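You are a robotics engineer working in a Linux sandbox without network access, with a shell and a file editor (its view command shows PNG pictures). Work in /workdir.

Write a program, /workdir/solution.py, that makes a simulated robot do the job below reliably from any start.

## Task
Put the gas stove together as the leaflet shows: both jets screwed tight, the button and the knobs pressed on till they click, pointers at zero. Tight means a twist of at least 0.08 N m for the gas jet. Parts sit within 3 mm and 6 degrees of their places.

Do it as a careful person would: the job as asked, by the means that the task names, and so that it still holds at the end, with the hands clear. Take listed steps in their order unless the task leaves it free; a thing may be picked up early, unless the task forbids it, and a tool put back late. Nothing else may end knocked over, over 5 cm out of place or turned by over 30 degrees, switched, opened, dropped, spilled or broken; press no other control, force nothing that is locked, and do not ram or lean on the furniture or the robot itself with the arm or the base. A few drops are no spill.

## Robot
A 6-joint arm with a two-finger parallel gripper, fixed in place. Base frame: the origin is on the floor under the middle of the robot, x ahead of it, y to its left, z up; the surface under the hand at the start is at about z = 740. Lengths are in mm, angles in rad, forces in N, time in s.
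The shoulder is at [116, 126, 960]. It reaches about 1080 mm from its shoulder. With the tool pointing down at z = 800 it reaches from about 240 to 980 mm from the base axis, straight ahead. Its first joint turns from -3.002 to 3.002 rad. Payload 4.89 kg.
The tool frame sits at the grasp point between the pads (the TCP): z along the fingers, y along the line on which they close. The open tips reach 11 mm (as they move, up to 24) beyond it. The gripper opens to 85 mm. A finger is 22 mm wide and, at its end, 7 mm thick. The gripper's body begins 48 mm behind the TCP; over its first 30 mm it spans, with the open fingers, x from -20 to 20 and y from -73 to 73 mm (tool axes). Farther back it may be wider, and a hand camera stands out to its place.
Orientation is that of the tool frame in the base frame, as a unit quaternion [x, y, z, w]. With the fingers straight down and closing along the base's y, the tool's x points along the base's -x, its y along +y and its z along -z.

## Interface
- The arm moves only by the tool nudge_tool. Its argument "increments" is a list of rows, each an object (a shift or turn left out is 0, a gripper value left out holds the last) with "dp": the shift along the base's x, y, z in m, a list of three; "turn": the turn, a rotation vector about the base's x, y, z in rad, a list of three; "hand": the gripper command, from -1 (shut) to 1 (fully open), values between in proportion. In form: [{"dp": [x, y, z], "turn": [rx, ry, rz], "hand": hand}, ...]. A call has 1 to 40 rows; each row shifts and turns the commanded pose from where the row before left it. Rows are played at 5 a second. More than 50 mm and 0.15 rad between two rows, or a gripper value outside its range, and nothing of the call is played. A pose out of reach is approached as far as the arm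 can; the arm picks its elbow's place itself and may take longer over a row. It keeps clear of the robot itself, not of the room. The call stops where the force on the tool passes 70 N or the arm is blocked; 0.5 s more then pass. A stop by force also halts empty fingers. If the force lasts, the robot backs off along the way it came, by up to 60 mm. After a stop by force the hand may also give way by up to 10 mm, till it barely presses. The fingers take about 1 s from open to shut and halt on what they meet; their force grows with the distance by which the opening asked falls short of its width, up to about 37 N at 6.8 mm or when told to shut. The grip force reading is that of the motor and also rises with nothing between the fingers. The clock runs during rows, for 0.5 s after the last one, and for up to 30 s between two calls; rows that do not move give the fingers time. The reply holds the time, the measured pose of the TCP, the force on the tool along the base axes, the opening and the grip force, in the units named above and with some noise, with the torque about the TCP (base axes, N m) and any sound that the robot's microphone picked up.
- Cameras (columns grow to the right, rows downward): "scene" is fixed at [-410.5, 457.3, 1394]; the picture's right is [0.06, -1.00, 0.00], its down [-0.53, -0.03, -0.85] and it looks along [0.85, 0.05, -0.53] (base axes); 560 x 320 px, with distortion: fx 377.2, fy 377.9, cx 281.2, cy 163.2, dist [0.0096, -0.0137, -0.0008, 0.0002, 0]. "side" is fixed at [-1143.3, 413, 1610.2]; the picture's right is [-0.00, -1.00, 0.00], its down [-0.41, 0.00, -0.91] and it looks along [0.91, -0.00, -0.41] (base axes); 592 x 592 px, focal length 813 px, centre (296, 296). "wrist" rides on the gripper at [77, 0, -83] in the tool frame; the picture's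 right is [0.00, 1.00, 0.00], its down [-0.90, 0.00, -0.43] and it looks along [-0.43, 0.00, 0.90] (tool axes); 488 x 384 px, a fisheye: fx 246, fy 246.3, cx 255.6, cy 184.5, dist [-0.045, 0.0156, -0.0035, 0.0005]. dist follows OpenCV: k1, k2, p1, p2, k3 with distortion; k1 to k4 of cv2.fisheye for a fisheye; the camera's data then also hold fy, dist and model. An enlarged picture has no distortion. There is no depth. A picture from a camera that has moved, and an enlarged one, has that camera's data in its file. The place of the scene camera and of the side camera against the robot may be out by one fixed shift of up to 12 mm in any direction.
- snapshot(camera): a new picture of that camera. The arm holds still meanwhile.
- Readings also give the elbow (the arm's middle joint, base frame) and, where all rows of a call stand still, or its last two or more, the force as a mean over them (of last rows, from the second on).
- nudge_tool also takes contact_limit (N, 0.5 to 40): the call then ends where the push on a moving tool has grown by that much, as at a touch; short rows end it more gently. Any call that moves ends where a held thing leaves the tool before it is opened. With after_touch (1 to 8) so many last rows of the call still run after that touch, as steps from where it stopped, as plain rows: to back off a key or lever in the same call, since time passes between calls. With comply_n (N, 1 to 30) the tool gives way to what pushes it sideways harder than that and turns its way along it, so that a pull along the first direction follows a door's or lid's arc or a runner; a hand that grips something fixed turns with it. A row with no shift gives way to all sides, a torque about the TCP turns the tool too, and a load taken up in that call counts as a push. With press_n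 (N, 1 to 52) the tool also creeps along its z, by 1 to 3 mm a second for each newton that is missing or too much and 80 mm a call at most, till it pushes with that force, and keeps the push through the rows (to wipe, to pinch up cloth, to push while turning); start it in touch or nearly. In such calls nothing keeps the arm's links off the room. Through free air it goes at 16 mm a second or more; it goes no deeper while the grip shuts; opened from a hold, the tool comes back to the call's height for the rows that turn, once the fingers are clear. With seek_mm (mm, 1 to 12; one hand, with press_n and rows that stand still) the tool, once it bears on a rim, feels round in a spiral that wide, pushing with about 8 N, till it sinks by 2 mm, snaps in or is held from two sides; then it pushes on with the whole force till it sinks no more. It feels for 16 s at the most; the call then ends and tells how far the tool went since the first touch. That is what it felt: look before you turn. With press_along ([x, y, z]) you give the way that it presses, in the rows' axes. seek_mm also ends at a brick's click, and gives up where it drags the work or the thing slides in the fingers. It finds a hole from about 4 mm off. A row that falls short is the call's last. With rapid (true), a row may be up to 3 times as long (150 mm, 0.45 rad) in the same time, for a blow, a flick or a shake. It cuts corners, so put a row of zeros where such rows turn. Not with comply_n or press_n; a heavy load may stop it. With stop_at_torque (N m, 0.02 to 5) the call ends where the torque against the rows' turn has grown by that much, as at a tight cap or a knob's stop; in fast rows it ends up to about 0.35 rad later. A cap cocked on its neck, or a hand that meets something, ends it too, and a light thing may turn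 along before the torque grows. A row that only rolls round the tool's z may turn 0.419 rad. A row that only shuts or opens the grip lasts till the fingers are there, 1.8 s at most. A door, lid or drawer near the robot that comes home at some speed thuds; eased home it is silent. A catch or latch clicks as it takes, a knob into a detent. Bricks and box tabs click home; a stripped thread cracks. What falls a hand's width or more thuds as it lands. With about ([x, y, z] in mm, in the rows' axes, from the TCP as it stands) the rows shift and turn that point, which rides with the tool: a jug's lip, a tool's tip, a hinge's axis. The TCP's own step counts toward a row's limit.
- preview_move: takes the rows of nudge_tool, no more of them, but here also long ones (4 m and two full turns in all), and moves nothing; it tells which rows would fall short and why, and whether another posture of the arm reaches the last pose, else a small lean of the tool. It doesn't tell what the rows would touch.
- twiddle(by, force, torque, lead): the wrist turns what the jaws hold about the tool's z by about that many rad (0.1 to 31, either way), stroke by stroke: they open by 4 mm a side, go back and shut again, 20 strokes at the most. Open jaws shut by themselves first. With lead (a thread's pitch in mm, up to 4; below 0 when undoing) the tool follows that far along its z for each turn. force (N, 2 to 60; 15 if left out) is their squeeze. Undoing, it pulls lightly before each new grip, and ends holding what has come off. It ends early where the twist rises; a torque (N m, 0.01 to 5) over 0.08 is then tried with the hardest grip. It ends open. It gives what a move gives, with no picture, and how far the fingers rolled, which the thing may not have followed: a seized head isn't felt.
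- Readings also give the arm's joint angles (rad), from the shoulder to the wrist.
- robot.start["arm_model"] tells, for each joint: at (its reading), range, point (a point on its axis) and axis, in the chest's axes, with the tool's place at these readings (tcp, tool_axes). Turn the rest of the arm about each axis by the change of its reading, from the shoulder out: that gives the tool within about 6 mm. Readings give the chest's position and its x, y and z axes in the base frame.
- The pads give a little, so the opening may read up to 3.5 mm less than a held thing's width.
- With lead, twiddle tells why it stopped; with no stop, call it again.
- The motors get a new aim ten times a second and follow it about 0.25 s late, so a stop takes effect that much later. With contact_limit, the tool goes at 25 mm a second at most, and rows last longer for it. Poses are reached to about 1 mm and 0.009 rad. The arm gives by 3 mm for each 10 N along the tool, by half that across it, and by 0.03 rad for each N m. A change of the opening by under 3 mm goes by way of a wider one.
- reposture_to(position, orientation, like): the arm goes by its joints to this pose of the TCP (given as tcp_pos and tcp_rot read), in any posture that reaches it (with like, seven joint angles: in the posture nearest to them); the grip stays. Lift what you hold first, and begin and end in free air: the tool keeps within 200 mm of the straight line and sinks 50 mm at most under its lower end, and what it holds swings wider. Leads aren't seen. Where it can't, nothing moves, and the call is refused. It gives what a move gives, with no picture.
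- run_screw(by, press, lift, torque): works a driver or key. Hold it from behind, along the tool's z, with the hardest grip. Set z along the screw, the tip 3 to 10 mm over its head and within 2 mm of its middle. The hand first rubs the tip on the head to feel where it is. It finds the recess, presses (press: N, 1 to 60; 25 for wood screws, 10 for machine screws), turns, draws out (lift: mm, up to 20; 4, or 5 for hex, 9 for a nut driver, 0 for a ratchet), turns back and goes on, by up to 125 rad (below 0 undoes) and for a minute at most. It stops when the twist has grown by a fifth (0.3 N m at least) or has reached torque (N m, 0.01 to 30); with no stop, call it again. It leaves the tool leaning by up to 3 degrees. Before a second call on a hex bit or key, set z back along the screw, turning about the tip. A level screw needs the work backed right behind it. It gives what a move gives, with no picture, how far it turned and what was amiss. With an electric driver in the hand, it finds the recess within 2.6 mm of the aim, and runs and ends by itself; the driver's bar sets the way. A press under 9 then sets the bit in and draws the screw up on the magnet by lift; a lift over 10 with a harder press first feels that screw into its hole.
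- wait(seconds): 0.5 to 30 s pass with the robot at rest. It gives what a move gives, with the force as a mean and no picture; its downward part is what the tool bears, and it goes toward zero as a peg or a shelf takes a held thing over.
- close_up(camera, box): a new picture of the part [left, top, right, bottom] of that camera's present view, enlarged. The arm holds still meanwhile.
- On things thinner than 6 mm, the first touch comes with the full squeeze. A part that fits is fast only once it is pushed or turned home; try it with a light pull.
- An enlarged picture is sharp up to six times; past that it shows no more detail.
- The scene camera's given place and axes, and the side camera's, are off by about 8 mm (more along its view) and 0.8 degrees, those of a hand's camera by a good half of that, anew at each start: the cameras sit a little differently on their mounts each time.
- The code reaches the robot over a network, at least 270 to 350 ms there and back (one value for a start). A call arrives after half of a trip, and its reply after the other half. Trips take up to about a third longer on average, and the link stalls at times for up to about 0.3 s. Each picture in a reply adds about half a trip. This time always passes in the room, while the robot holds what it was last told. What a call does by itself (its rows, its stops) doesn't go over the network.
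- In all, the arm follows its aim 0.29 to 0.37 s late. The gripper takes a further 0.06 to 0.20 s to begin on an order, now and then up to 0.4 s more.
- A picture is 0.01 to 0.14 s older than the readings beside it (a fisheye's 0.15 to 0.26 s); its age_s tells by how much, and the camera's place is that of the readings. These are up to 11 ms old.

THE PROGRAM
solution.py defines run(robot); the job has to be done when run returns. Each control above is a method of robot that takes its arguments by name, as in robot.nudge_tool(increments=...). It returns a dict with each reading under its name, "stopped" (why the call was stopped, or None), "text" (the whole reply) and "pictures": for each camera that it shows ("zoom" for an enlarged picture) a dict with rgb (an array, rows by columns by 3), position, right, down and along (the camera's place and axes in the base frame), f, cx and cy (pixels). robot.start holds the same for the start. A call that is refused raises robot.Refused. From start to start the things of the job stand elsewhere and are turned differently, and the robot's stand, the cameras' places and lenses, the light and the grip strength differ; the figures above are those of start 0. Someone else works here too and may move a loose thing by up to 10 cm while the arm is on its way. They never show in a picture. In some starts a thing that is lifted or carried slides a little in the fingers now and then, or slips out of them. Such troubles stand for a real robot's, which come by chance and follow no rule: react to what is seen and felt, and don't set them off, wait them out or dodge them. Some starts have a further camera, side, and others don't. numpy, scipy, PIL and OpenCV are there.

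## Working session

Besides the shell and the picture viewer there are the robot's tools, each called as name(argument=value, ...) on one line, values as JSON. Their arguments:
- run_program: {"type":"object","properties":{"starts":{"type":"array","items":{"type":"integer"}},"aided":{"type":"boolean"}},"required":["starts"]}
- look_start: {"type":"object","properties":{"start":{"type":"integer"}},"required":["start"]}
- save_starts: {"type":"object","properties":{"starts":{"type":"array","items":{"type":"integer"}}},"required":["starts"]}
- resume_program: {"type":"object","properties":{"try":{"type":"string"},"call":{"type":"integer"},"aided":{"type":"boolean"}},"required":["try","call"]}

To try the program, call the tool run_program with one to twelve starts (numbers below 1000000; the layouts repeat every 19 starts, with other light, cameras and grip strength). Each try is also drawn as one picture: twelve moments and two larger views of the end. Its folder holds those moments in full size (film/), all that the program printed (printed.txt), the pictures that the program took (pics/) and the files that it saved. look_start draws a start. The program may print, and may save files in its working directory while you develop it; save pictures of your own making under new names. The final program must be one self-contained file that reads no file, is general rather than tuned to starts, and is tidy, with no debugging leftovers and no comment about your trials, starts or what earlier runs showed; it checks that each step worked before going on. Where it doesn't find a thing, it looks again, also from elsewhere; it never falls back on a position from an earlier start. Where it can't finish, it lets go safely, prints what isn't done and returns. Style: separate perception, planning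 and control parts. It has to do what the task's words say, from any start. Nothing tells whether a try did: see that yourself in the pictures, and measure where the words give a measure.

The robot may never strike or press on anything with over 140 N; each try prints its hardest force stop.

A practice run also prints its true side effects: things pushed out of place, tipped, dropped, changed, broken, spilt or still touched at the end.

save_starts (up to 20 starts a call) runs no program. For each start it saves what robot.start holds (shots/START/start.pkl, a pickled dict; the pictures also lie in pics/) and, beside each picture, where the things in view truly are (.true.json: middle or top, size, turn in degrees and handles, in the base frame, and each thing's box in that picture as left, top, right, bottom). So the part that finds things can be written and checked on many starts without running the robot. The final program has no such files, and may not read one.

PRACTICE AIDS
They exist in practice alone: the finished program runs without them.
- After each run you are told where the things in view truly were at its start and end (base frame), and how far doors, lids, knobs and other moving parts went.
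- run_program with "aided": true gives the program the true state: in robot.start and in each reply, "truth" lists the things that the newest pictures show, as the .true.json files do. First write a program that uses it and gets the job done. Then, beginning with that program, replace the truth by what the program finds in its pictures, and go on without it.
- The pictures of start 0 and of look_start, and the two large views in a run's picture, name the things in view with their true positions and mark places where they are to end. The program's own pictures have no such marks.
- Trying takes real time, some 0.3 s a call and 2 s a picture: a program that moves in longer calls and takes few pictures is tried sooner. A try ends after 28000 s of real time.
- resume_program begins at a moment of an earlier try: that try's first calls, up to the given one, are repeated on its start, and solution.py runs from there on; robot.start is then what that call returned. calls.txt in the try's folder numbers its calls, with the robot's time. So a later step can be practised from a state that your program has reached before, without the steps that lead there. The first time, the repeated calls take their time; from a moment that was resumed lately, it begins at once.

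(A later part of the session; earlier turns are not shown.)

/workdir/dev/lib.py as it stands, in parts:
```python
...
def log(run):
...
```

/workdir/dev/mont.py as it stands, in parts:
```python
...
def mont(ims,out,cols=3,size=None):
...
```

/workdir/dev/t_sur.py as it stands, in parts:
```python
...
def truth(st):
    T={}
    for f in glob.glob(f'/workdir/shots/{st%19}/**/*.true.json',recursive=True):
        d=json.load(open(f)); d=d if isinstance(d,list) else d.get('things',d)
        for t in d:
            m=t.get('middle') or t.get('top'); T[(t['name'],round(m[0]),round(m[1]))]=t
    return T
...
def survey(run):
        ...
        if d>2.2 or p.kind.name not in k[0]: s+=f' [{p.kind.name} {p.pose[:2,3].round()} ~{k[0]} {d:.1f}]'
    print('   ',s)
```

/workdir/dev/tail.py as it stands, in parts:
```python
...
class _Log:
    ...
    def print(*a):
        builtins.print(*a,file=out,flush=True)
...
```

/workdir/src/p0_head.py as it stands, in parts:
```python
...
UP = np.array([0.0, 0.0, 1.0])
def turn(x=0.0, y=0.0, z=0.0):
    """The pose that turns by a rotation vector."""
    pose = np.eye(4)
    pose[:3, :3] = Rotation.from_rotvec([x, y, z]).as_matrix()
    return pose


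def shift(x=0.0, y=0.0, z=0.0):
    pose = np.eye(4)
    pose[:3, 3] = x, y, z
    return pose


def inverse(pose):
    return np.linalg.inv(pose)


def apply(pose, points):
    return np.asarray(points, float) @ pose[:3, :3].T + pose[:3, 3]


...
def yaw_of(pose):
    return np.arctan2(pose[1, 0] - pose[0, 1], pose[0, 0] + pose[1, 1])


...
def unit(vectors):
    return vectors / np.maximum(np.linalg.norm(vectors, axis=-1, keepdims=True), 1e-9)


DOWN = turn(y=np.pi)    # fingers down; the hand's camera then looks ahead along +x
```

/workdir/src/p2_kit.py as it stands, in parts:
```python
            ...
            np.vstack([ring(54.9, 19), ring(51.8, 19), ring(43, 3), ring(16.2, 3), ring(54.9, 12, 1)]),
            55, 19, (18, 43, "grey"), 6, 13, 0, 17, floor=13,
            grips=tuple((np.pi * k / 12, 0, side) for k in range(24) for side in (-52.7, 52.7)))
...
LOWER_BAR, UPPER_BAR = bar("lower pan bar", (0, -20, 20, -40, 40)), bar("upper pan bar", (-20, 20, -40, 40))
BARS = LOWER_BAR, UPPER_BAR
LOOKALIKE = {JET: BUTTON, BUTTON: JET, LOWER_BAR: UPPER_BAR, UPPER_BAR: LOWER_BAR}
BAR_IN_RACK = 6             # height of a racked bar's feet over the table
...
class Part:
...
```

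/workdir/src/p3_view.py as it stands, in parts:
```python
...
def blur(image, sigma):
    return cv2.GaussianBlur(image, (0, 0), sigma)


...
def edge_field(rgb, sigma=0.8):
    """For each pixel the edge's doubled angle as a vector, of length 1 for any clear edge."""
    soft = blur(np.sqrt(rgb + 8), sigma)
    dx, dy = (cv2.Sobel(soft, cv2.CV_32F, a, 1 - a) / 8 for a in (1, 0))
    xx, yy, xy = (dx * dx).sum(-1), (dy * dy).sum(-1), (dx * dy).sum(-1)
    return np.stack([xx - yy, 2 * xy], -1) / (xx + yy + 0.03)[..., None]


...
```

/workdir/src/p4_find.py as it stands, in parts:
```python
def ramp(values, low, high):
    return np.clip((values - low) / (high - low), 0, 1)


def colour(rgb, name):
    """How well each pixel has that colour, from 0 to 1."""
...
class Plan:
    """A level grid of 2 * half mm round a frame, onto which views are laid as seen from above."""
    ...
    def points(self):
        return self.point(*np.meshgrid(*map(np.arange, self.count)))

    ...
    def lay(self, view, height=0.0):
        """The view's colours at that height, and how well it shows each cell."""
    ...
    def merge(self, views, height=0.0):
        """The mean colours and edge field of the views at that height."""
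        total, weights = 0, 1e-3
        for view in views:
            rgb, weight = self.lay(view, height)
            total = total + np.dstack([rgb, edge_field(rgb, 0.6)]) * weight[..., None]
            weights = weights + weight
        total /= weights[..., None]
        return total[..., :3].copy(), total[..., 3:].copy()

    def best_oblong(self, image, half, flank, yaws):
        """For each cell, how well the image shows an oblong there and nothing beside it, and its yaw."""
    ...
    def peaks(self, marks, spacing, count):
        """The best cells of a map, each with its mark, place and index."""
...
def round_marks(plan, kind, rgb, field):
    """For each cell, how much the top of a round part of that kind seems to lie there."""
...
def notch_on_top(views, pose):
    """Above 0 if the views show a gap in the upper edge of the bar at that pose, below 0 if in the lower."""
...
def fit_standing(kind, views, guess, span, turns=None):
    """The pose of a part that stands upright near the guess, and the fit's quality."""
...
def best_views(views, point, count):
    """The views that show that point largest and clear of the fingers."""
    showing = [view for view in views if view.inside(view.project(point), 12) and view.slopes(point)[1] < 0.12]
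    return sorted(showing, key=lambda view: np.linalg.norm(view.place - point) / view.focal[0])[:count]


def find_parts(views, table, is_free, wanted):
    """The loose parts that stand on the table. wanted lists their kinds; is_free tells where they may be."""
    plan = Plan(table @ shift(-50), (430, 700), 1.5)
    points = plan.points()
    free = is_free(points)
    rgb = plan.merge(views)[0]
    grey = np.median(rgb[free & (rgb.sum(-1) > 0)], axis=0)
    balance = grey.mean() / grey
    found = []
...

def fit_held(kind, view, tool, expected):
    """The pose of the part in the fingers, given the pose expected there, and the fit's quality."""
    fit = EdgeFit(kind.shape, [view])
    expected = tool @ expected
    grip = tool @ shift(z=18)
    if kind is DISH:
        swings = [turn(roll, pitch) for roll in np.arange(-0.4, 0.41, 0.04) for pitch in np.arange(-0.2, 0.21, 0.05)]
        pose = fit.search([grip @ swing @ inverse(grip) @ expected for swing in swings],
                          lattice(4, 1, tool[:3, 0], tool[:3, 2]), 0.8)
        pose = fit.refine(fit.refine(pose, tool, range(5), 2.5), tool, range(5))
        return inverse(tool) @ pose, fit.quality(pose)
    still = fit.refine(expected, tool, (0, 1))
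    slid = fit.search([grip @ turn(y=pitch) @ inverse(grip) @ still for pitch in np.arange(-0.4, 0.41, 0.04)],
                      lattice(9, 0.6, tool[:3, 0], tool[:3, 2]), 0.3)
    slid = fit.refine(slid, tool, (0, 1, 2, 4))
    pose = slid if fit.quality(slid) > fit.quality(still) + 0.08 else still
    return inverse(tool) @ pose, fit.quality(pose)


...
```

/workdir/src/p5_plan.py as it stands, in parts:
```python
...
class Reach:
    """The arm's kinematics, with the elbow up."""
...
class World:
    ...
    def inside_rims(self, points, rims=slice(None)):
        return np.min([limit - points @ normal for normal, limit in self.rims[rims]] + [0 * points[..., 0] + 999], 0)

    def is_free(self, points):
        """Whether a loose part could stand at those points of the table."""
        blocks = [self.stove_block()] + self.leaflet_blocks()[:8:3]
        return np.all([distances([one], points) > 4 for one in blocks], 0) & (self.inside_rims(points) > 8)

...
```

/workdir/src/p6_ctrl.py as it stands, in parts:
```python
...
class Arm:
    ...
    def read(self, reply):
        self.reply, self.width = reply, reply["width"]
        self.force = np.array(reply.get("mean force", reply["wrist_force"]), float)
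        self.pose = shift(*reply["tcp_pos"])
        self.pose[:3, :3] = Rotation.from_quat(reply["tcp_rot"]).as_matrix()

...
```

View /workdir/pics/a.png

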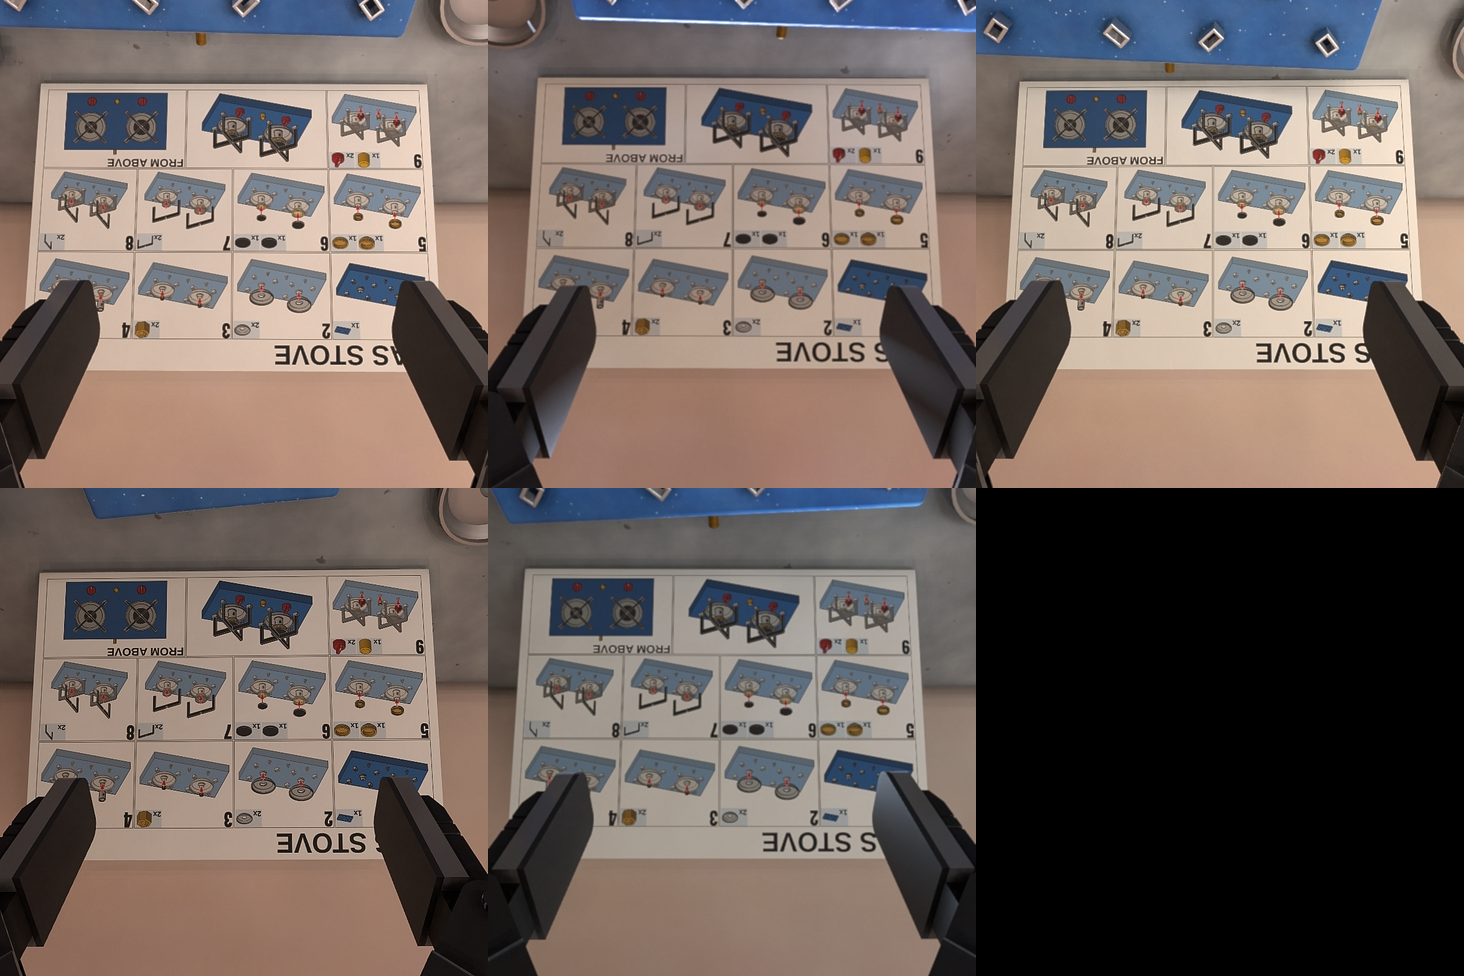

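```bash
cd /workdir && f=$(find shots/0 -name '*.true.json' | head -1); echo $f; head -c 700 $f; echo; python3 - <<'EOF'
import json,glob
s=set()
for f in glob.glob('/workdir/shots/*/**/*.true.json',recursive=True):
    d=json.load(open(f))
    for t in (d if isinstance(d,list) else d['things']): s.add((t['name'],tuple(t.keys())))
print(s)
EOF
```

```text
shots/0/pics/000_wrist.true.json
{"time_s": 0.0, "things": [{"name": "gas stove body", "centre": [527.0, 476.0, 775.0], "size": [360.0, 227.0, 70.0], "yaw": -47.0, "tilt": 0, "foot_top_z": [740.0, 810.0], "box": [421, 10, 524, 186]}, {"name": "drip dish", "centre": [389.0, 709.0, 749.0], "size": [110.0, 110.0, 19.0], "yaw": -42.0, "tilt": 0, "foot_top_z": [740.0, 759.0]}, {"name": "mixer tube", "centre": [286.0, 556.0, 760.0], "size": [30.0, 29.0, 40.0], "yaw": 157.0, "tilt": 0, "foot_top_z": [740.0, 780.0]}, {"name": "large flame crown", "centre": [146.0, 642.0, 752.0], "size": [58.0, 58.0, 24.0], "yaw": 115.0, "tilt": 0, "foot_top_z": [740.0, 764.0]}, {"name": "large burner cap", "centre": [362.0, 356.0, 747.0], "size": [
{('stove knob', ('name', 'centre', 'size', 'yaw', 'tilt', 'foot_top_z', 'box')), ('gas jet', ('name', 'centre', 'size', 'yaw', 'tilt', 'foot_top_z', 'box')), ('drip dish', ('name', 'centre', 'size', 'yaw', 'tilt', 'foot_top_z', 'box')), ('lower pan bar', ('name', 'centre', 'size', 'yaw', 'tilt', 'foot_top_z')), ('small burner cap', ('name', 'centre', 'size', 'yaw', 'tilt', 'foot_top_z')), ('lower pan bar', ('name', 'centre', 'size', 'yaw', 'tilt', 'foot_top_z', 'box')), ('large flame crown', ('name', 'centre', 'size', 'yaw', 'tilt', 'foot_top_z')), ('mixer tube', ('name', 'centre', 'size', 'yaw', 'tilt', 'foot_top_z')), ('large flame crown', ('name', 'centre', 'size', 'yaw', 'tilt', 'foot_top_z', 'box')),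 ('mixer tube', ('name', 'centre', 'size', 'yaw', 'tilt', 'foot_top_z', 'box')), ('small burner cap', ('name', 'centre', 'size', 'yaw', 'tilt', 'foot_top_z', 'box')), ('small flame crown', ('name', 'centre', 'size', 'yaw', 'tilt', 'foot_top_z')), ('small flame crown', ('name', 'centre', 'size', 'yaw', 'tilt', 'foot_top_z', 'box')), ('upper pan bar', ('name', 'centre', 'size', 'yaw', 'tilt', 'foot_top_z')), ('upper pan bar', ('name', 'centre', 'size', 'yaw', 'tilt', 'foot_top_z', 'box')), ('large burner cap', ('name', 'centre', 'size', 'yaw', 'tilt', 'foot_top_z')), ('stove knob', ('name', 'centre', 'size', 'yaw', 'tilt', 'foot_top_z')), ('gas jet', ('name', 'centre', 'size', 'yaw', 'tilt', 'foot_top_z')), ('drip dish', ('name', 'centre', 'size', 'yaw', 'tilt', 'foot_top_z')), ('large burner cap', ('name', 'centre', 'size', 'yaw', 'tilt', 'foot_top_z', 'box')), ('gas stove body', ('name', 'centre', 'size', 'yaw', 'tilt', 'foot_top_z', 'box'))}
```

```bash
cd /workdir && sed -i "s/m=t.get('middle') or t.get('top')/m=t['centre']/" dev/t_sur.py && python3 -m cProfile -s cumtime dev/t_sur.py 012_start0 2>&1 | head -50 | cut -c1-150
```

```text
012_start0 leaf (array([177.,  46.]), 209, np.float64(0.57)) rims [478, 400, 602] t [ 3.   2.4 20.2] n 17
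     [upper pan bar [276. 787.] ~lower pan bar 16.8] [button [720. 124.] ~small burner cap 87.7] [drip dish [389. 703.] ~drip dish 5.5] [large flame c
         1204339 function calls (1188115 primitive calls) in 27.370 seconds

   Ordered by: cumulative time

   ncalls  tottime  percall  cumtime  percall filename:lineno(function)
    522/1    0.013    0.000   27.372   27.372 {built-in method builtins.exec}
        1    0.001    0.001   27.372   27.372 t_sur.py:1(<module>)
        1    0.000    0.000   20.228   20.228 p7_job.py:105(take_stock)
        1    0.098    0.098   20.228   20.228 p4_find.py:321(find_parts)
        8    1.114    0.139   12.268    1.533 p4_find.py:57(merge)
      126    1.560    0.012    7.434    0.059 p3_view.py:16(edge_field)
    15050    5.258    0.000    5.258    0.000 {method 'reduce' of 'numpy.ufunc' objects}
       89    0.001    0.000    5.081    0.057 p4_find.py:19(correlate)
       89    5.078    0.057    5.078    0.057 {filter2D}
     5809    0.015    0.000    4.500    0.001 {method 'sum' of 'numpy.ndarray' objects}
     5809    0.007    0.000    4.485    0.001 _methods.py:49(_sum)
        1    0.209    0.209    4.277    4.277 p4_find.py:67(best_oblong)
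       96    0.194    0.002    3.237    0.034 p4_find.py:45(lay)
        1    0.167    0.167    3.039    3.039 p4_find.py:209(find_leaflet)
       71    0.007    0.000    2.686    0.038 __init__.py:1(<module>)
        1    0.000    0.000    2.441    2.441 p4_find.py:249(find_rims)
       10    0.002    0.000    2.280    0.228 p4_find.py:301(fit_standing)
      628    0.007    0.000    2.036    0.003 p3_view.py:11(sample)
      628    1.869    0.003    1.869    0.003 {remap}
     2548    0.004    0.000    1.718    0.001 {built-in method builtins.max}
      101    0.004    0.000    1.711    0.017 p4_find.py:263(<genexpr>)
      300    1.534    0.005    1.707    0.006 p4_find.py:255(strongest)
        9    0.012    0.001    1.612    0.179 p4_find.py:270(round_marks)
       12    1.519    0.127    1.519    0.127 {method 'detectAndCompute' of 'cv2.Feature2D' objects}
        1    0.007    0.007    1.222    1.222 <string>:1(<module>)
       96    1.094    0.011    1.096    0.011 _shape_base_impl.py:676(dstack)
    628/6    0.007    0.000    0.967    0.161 <frozen importlib._bootstrap>:1349(_find_and_load)
    626/6    0.005    0.000    0.967    0.161 <frozen importlib._bootstrap>:1304(_find_and_load_unlocked)
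    599/7    0.004    0.000    0.965    0.138 <frozen importlib._bootstrap>:911(_load_unlocked)
    489/7    0.002    0.000    0.965    0.138 <frozen importlib._bootstrap_external>:1017(exec_module)
  1471/14    0.004    0.000    0.963    0.069 <frozen importlib._bootstrap>:480(_call_with_frames_removed)
        1    0.000    0.000    0.956    0.956 p0_head.py:1(<module>)
       10    0.162    0.016    0.947    0.095 p3_view.py:108(search)
       66    0.828    0.013    0.828    0.013 {method 'knnMatch' of 'cv2.DescriptorMatcher' objects}
       10    0.024    0.002    0.809    0.081 p3_view.py:83(__init__)
      378    0.322    0.001    0.808    0.002 p3_view.py:19(<genexpr>)
     2706    0.214    0.000    0.722    0.000 p3_view.py:61(project)
      118    0.010    0.000    0.712    0.006 {built-in method builtins.sum}
       27    0.000    0.000    0.702    0.026 p4_find.py:277(<genexpr>)
      186    0.001    0.000    0.648    0.003 p3_view.py:7(blur)
      186    0.646    0.003    0.646    0.003 {GaussianBlur}
        1    0.000    0.000    0.509    0.509 _optimize.py:1(<module>)
       10    0.023    0.002    0.491    0.049 p3_view.py:140(refine)
```

```bash
cd /workdir && python3 - <<'EOF'
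import re
def sub(f,a,b,n=1):
    s=open(f).read(); assert s.count(a)>=1,(f,a); open(f,'w').write(s.replace(a,b))
sub('src/p3_view.py','''    xx, yy, xy = (dx * dx).sum(-1), (dy * dy).sum(-1), (dx * dy).sum(-1)
    return np.stack([xx - yy, 2 * xy], -1) / (xx + yy + 0.03)[..., None]''','''    xx, yy, xy = (cv2.transform(a * b, np.ones((1, 3))) for a, b in ((dx, dx), (dy, dy), (dx, dy)))
    strength = xx + yy + 0.03
    return cv2.merge([(xx - yy) / strength, 2 * xy / strength])''')
sub('src/p4_find.py','''        total, weights = 0, 1e-3
        for view in views:
            rgb, weight = self.lay(view, height)
            total = total + np.dstack([rgb, edge_field(rgb, 0.6)]) * weight[..., None]
            weights = weights + weight
        total /= weights[..., None]
        return total[..., :3].copy(), total[..., 3:].copy()''','''        colours, edges, weights = (np.zeros((*self.count[::-1], n), np.float32) for n in (3, 2, 1))
        for view in views:
            rgb, weight = self.lay(view, height)
            x, y, width, length = cv2.boundingRect((weight > 0).astype(np.uint8))
            if width:
                shown = np.s_[y:y + length, x:x + width]
                rgb, weight = rgb[shown], weight[shown][..., None]
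                colours[shown] += rgb * weight
                edges[shown] += edge_field(rgb, 0.6) * weight
                weights[shown] += weight
        return colours / (weights + 1e-3), edges / (weights + 1e-3)''')
sub('src/p2_kit.py','(18, 43, "grey")','(18, 51.5, "grey")')
EOF
cat > dev/t_marks.py <<'EOF'
exec(open('/workdir/dev/t_sur.py').read().split("if __name__")[0])
ims=[]
for run in sys.argv[1:]:
    j,views,P=survey(run); w=j.world
    plan=Plan(w.table@shift(-50),(430,700),1.5)
    t=time.process_time(); rgb,f=plan.merge(views,15); print(time.process_time()-t)
    ims.append(np.ascontiguousarray(np.rot90(rgb[::-1,:,::-1].astype(np.uint8))))
mont(ims,'/workdir/pics/a.png',2,None)
EOF
python3 dev/t_marks.py 012_start3 012_start12 012_start13 012_start17
```

```text
012_start3 n 10 rms 0.22 q 0.79 z 785.93 err [-3.3 -0.4 -1.8] t 1.3 2.7 2.2
0.5341312020000002
012_start12 n 10 rms 0.18 q 0.82 z 786.07 err [1.6 3.3 4.2] t 1.4 2.3 2.0
0.473495054999999
012_start13 n 10 rms 0.2 q 0.82 z 785.61 err [ 4.6 -1.6 -2.8] t 1.3 3.0 2.1
0.4889631229999978
012_start17 n 10 rms 0.17 q 0.79 z 786.21 err [-0.1  1.6 -3. ] t 1.3 2.4 2.0
0.4991002860000009
```

View /workdir/pics/a.png

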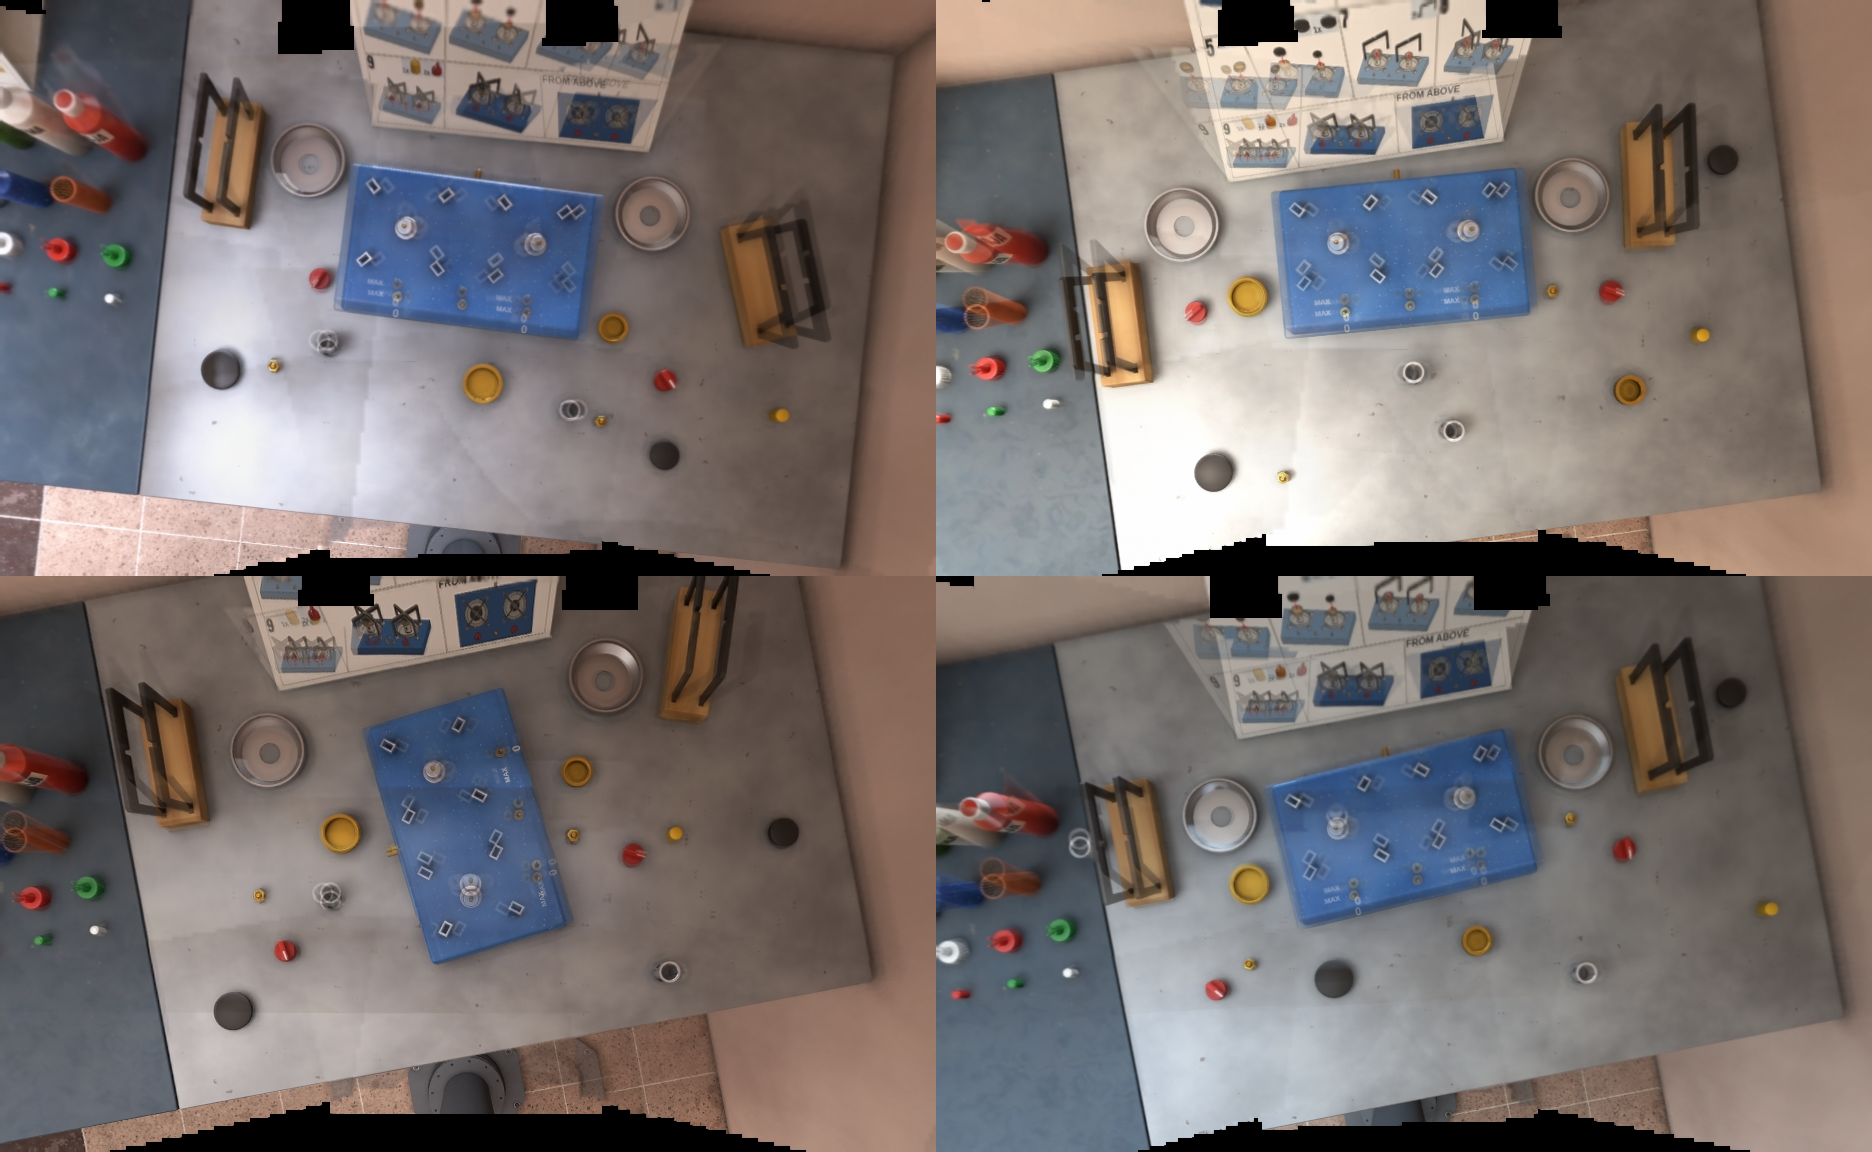

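```bash
cd /workdir && python3 - <<'EOF'
def sub(f,a,b,n=1):
    s=open(f).read(); assert s.count(a)>=1,(f,a); open(f,'w').write(s.replace(a,b))
s=open('src/p4_find.py').read()
a=s.index('def find_parts'); b=s.index('def fit_held')
s=s[:a]+'''def find_bars(views, table, is_free, grey):
    """Marks and parts for the bars that may stand in the wooden racks."""
    plan = Plan(table @ shift(-50), (430, 700), 3)
    black = 1 - ramp(plan.merge(views, BAR_IN_RACK + 90)[0].mean(-1) / grey.mean(), 0.35, 0.7)
    wood = cv2.blur(colour(plan.merge(views, 25)[0] * grey.mean() / grey, "yellow"), (17, 17))
    marks, yaws = plan.best_oblong(black, np.array([74, 4]), 16, np.radians(np.arange(0, 180, 3)))
    found = []
    for mark, place, cell in plan.peaks(marks * (wood > 0.2) * is_free(plan.points()), 25, 10):
        guess = shift(*place + BAR_IN_RACK * UP) @ turn(z=yaw_of(table) + yaws[cell])
        if mark > 0.2 and all(gap_to(part, place) > 12 for _, part in found):
            near = best_views(views, place + 90 * UP, 4)
            pose, quality = fit_standing(LOWER_BAR, near, guess, 12)
            if quality > 0.35:
                found.append((1.5 + quality, Part(BARS[int(notch_on_top(near, pose) < 0)], pose)))
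    return found


def gap_to(part, point):
    """How far a point lies beside a part, seen from above."""
    along, across, _ = apply(inverse(part.pose), point)
    return np.hypot(max(0, abs(along) - part.kind.half_length), across) - part.kind.radius


def find_parts(views, table, is_free, wanted):
    """The loose parts that stand on the table. wanted lists their kinds; is_free tells where they may be."""
    plan = Plan(table @ shift(-50), (430, 700), 1.5)
    free = is_free(plan.points())
    rgb = plan.merge(views)[0]
    grey = np.median(rgb[free & (rgb[..., 0] > 0)], axis=0)
    found = find_bars(views, table, is_free, grey) if set(wanted) & set(BARS) else []
    for height in sorted({kind.face[0] for kind in wanted if kind.face}):
        rgb, field = plan.merge(views, height)
        for kind in {kind for kind in wanted if kind.face and kind.face[0] == height}:
            marks = round_marks(plan, kind, rgb * grey.mean() / grey, field) * free
            found += [(mark, Part(kind, shift(*place))) for mark, place, _ in plan.peaks(marks, 15, 5) if mark > 0.75]
    parts, left = [], list(wanted)
    for mark, part in sorted(found, key=lambda entry: -entry[0]):
        kind = part.kind if part.kind in left else LOOKALIKE.get(part.kind)
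        apart = [min(gap_to(other, part.pose[:3, 3]), gap_to(part, other.pose[:3, 3])) for other in parts]
        DEBUG.append((mark, part, kind in left, min(apart, default=99) > 12))
        if kind in left and min(apart, default=99) > 12:
            left.remove(kind)
            parts.append(Part(kind, part.pose))
    return parts


DEBUG = []


'''+s[b:]
open('src/p4_find.py','w').write(s)
sub('dev/t_sur.py',"    print('   ',s)","""    print('   ',s)
    print('    low',[(round(float(m),2),p.kind.name) for m,p,a,b in DEBUG if a and b][-4:],'rej',[(round(float(m),2),p.kind.name,(inverse(w.table)@p.pose)[:2,3].round().tolist()) for m,p,a,b in DEBUG if b and not a][:4]); DEBUG.clear()
    print('    rim gap',sorted(round(float(w.inside_rims(np.array([k[1],k[2],740.])))) for k in T)[:3])""")
EOF
python3 dev/t_sur.py 012_start0 012_start3 012_start12 012_start13 012_start17
```

```text
012_start0 leaf (array([177.,  46.]), 209, np.float64(0.57)) rims [478, 400, 602] t [1.9 1.8 5.6] n 17
     [button [720. 124.] ~small burner cap 87.7] [large flame crown [148. 638.] ~large flame crown 4.5] [knob [601. 188.] ~small burner cap 62.8]
    low [(1.29, 'gas jet'), (1.28, 'knob'), (1.24, 'gas jet'), (1.23, 'knob')] rej [(0.89, 'gas jet', [365.0, 94.0]), (0.83, 'button', [359.0, 92.0])]
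    rim gap [40, 79, 92]
012_start3 leaf (array([175., -65.]), 222, np.float64(0.58)) rims [460, 416, 620] t [1.9 1.4 5.5] n 17
     [large burner cap [ 83. 695.] ~large burner cap 2.2] [button [695. 116.] ~small burner cap 182.4] [knob [595. 264.] ~small flame crown 113.0] [gas jet [149. 648.] ~gas jet 4.1]
    low [(1.29, 'gas jet'), (1.26, 'knob'), (1.19, 'knob'), (1.04, 'button')] rej [(1.11, 'mixer tube', [-172.0, 283.0]), (0.88, 'gas jet', [368.0, -65.0]), (0.83, 'button', [362.0, -64.0]), (0.76, 'button', [371.0, 73.0])]
    rim gap [78, 108, 118]
012_start12 leaf (array([138.,  64.]), 214, np.float64(0.57)) rims [494, 442, 586] t [1.7 1.3 5.8] n 17
     [upper pan bar [267. 713.] ~lower pan bar 0.5] [lower pan bar [239. 741.] ~upper pan bar 0.1] [large burner cap [162. 481.] ~large burner cap 3.2] [button [768.  25.] ~small flame crown 137.5] [gas jet [687. 242.] ~stove knob 87.8] [gas jet [219. 394.] ~gas jet 2.9]
    low [(1.37, 'gas jet'), (1.27, 'knob'), (1.2, 'knob'), (1.13, 'gas jet')] rej [(1.25, 'mixer tube', [327.0, 106.0]), (0.87, 'button', [347.0, 112.0]), (0.86, 'small burner cap', [344.0, 163.0]), (0.84, 'gas jet', [306.0, 188.0])]
    rim gap [39, 78, 89]
012_start13 leaf (array([252.,  91.]), 212, np.float64(0.55)) rims [512, 334, 580] t [1.3 1.1 5.4] n 17
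     [lower pan bar [943. 217.] ~upper pan bar 0.7] [upper pan bar [378. 767.] ~lower pan bar 0.9] [button [704. 105.] ~gas jet 152.4] [drip dish [460. 676.] ~drip dish 3.4] [knob [644. 138.] ~gas jet 95.5]
    low [(1.35, 'knob'), (1.31, 'gas jet'), (1.29, 'knob'), (1.25, 'gas jet')] rej []
    rim gap [72, 78, 112]
012_start17 leaf (array([175.,  57.]), 210, np.float64(0.57)) rims [470, 406, 622] t [1.8 1.3 5.6] n 17
     [small burner cap [999.  80.] ~small burner cap 3.2] [button [ 760. -148.] ~mixer tube 295.9] [mixer tube [786. 682.] ~drip dish 376.3] [knob [716.  81.] ~gas jet 94.5]
    low [(1.33, 'gas jet'), (1.25, 'gas jet'), (1.24, 'mixer tube'), (1.21, 'knob')] rej [(1.16, 'mixer tube', [-25.0, 464.0]), (0.87, 'gas jet', [354.0, 167.0]), (0.86, 'button', [348.0, 166.0])]
    rim gap [2, 57, 97]
```

```bash
cd /workdir && python3 - <<'EOF'
exec(open('/workdir/dev/t_sur.py').read().split("if __name__")[0])
L=log('012_start0'); st=L[0][2]; print(st['arm_model']); R=Reach(st); print(vars(R))
m=st['arm_model']; pts,ax=np.array(m['point'])+st['chest position'],np.array(m['axis'])
off=lambda p,j: np.linalg.norm(np.cross(p-pts[j],ax[j]))
a,b=off(pts[3],1),off(pts[4],3); print(a,b,pts)
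def q2(tool):
    along=tool[:3,2]; wrist=tool[:3,3]-R.hand*along; x,y,_=wrist-R.base
    swing=np.arctan2(y,x)-np.arcsin(min(1,R.aside/np.hypot(x,y))); left=np.array([-np.sin(swing),np.cos(swing),0]); link=unit(np.cross(along,left))
    v=wrist-R.link*link-R.aside*left-R.base; d=np.linalg.norm(v)
    return np.pi/2-np.arcsin(v[2]/d)-np.arccos((a*a+d*d-b*b)/(2*a*d)),swing,d
for n,k,r in L[:22]+log('012_start16'):
    if 'tcp_pos' in r:
        T=shift(*r['tcp_pos']); T[:3,:3]=Rotation.from_quat(r['tcp_rot']).as_matrix(); print(np.round(q2(T),3),r['joint angles'][:2],r['elbow'])
res=[]
for s in range(19):
    for k in truth(s):
        res.append((*np.round([q2(shift(k[1],k[2],z)@DOWN)[0] for z in (765,850,950)],2),round(q2(shift(k[1],k[2],765)@DOWN)[1],2),s,k))
for r in sorted(res)[:12]: print(r)
EOF
```

```text
{'at': [-0.41748, 0.17994, 0.0, 1.62647, 1.80659, 1.5708, -0.41748], 'range': [[-2.96706, 2.96706], [-1.65806, 1.95477], [0.0, 0.0], [0.03491, 2.86234], [-1.15192, 4.76475], [-2.96706, 2.96706], [-3.05433, 3.05433]], 'point': [[60.0, 0.0, 0.0], [115.9, 126.2, 0.0], [115.9, 126.2, 0.0], [132.4, -24.4, 418.1], [480.8, -179.0, 326.6], [532.3, -62.9, 326.6], [623.7, -103.4, 226.6]], 'axis': [[0.0, 0.0, 1.0], [0.4054, 0.9141, 0.0], [0.0, 0.0, 0.0], [0.4054, 0.9141, 0.0], [-0.4054, -0.9141, 0.0], [-0.9141, 0.4054, -0.0002], [0.0002, 0.0, -1.0]], 'slides': [False, False, False, False, False, False, False], 'tcp': [623.8, -103.4, 84.6], 'tool_axes': [[-1.0, 0.0, -0.0002], [0.0, 1.0, 0.0], [0.0002, 0.0, -1.0]]}
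{'base': array([ 59.8,   0.1, 959.8]), 'length': np.float64(816.9364446208147), 'hand': np.float64(242.01130772871466), 'aside': np.float64(134.0269577231693), 'link': np.float64(100.02381613184626)}
424.96081272741367 391.97563189340093 [[  59.8    0.1  959.8]
 [ 115.7  126.3  959.8]
 [ 115.7  126.3  959.8]
 [ 132.2  -24.3 1377.9]
 [ 480.6 -178.9 1286.4]
 [ 532.1  -62.8 1286.4]
 [ 623.5 -103.3 1186.4]]
[  0.18   -0.418 562.074] [-0.417, 0.18] [131.7, -23.3, 1377.1]
[  0.158  -0.417 596.108] [-0.417, 0.157] [123.5, -22.2, 1384.0]
[  0.002   0.276 521.469] [0.276, 0.002] [60.6, 7.4, 1386.9]
[  0.002   0.276 521.425] [0.276, 0.002] [60.6, 7.4, 1386.9]
[ -0.038   0.532 534.507] [0.532, -0.038] [41.8, -2.2, 1385.1]
[  0.04    0.8   546.547] [0.801, 0.04] [67.9, 18.9, 1385.6]
[  0.471   0.775 687.82 ] [0.777, 0.471] [191.9, 140.3, 1335.1]
[  0.414   0.585 678.351] [0.585, 0.414] [198.5, 100.3, 1347.8]
[  0.44    0.4   671.707] [0.4, 0.44] [222.2, 75.0, 1346.6]
[  0.44   0.4  671.81] [0.4, 0.44] [222.2, 75.0, 1346.6]
[ -0.013   0.049 546.665] [0.049, -0.012] [56.0, 9.7, 1385.1]
[ -0.011   0.049 542.351] [0.049, -0.012] [54.7, 6.3, 1387.9]
[ -0.276  -0.001 439.799] [0.0, -0.274] [-56.2, 5.5, 1369.4]
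[ -0.476   0.361 429.106] [0.361, -0.476] [-124.5, -64.3, 1337.8]
[ -0.438   0.56  441.039] [0.56, -0.44] [-93.9, -89.7, 1344.6]
(np.float64(0.08), np.float64(-0.34), np.float64(-0.56), np.float64(-0.46), 1, ('gas jet', 338, 12))
(np.float64(0.13), np.float64(-0.24), np.float64(-0.47), np.float64(-0.14), 10, ('large flame crown', 347, 96))
(np.float64(0.16), np.float64(-0.18), np.float64(-0.41), np.float64(0.06), 1, ('mixer tube', 342, 151))
(np.float64(0.21), np.float64(-0.09), np.float64(-0.3), np.float64(-0.57), 1, ('large flame crown', 405, -63))
(np.float64(0.3), np.float64(0.05), np.float64(-0.15), np.float64(-1.12), 1, ('small burner cap', 346, -286))
(np.float64(0.3), np.float64(0.05), np.float64(-0.14), np.float64(0.33), 0, ('gas jet', 378, 252))
(np.float64(0.34), np.float64(0.11), np.float64(-0.07), np.float64(0.62), 2, ('large burner cap', 317, 347))
(np.float64(0.36), np.float64(0.13), np.float64(-0.05), np.float64(0.05), 2, ('gas jet', 474, 156))
(np.float64(0.37), np.float64(0.16), np.float64(-0.02), np.float64(-1.0), 1, ('gas jet', 407, -293))
(np.float64(0.37), np.float64(0.16), np.float64(-0.02), np.float64(0.41), 2, ('mixer tube', 404, 294))
(np.float64(0.38), np.float64(0.17), np.float64(-0.0), np.float64(0.23), 0, ('mixer tube', 459, 230))
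(np.float64(0.39), np.float64(0.19), np.float64(0.01), np.float64(0.58), 0, ('large burner cap', 362, 356))<stdin>:10: RuntimeWarning: invalid value encountered in arccos
```

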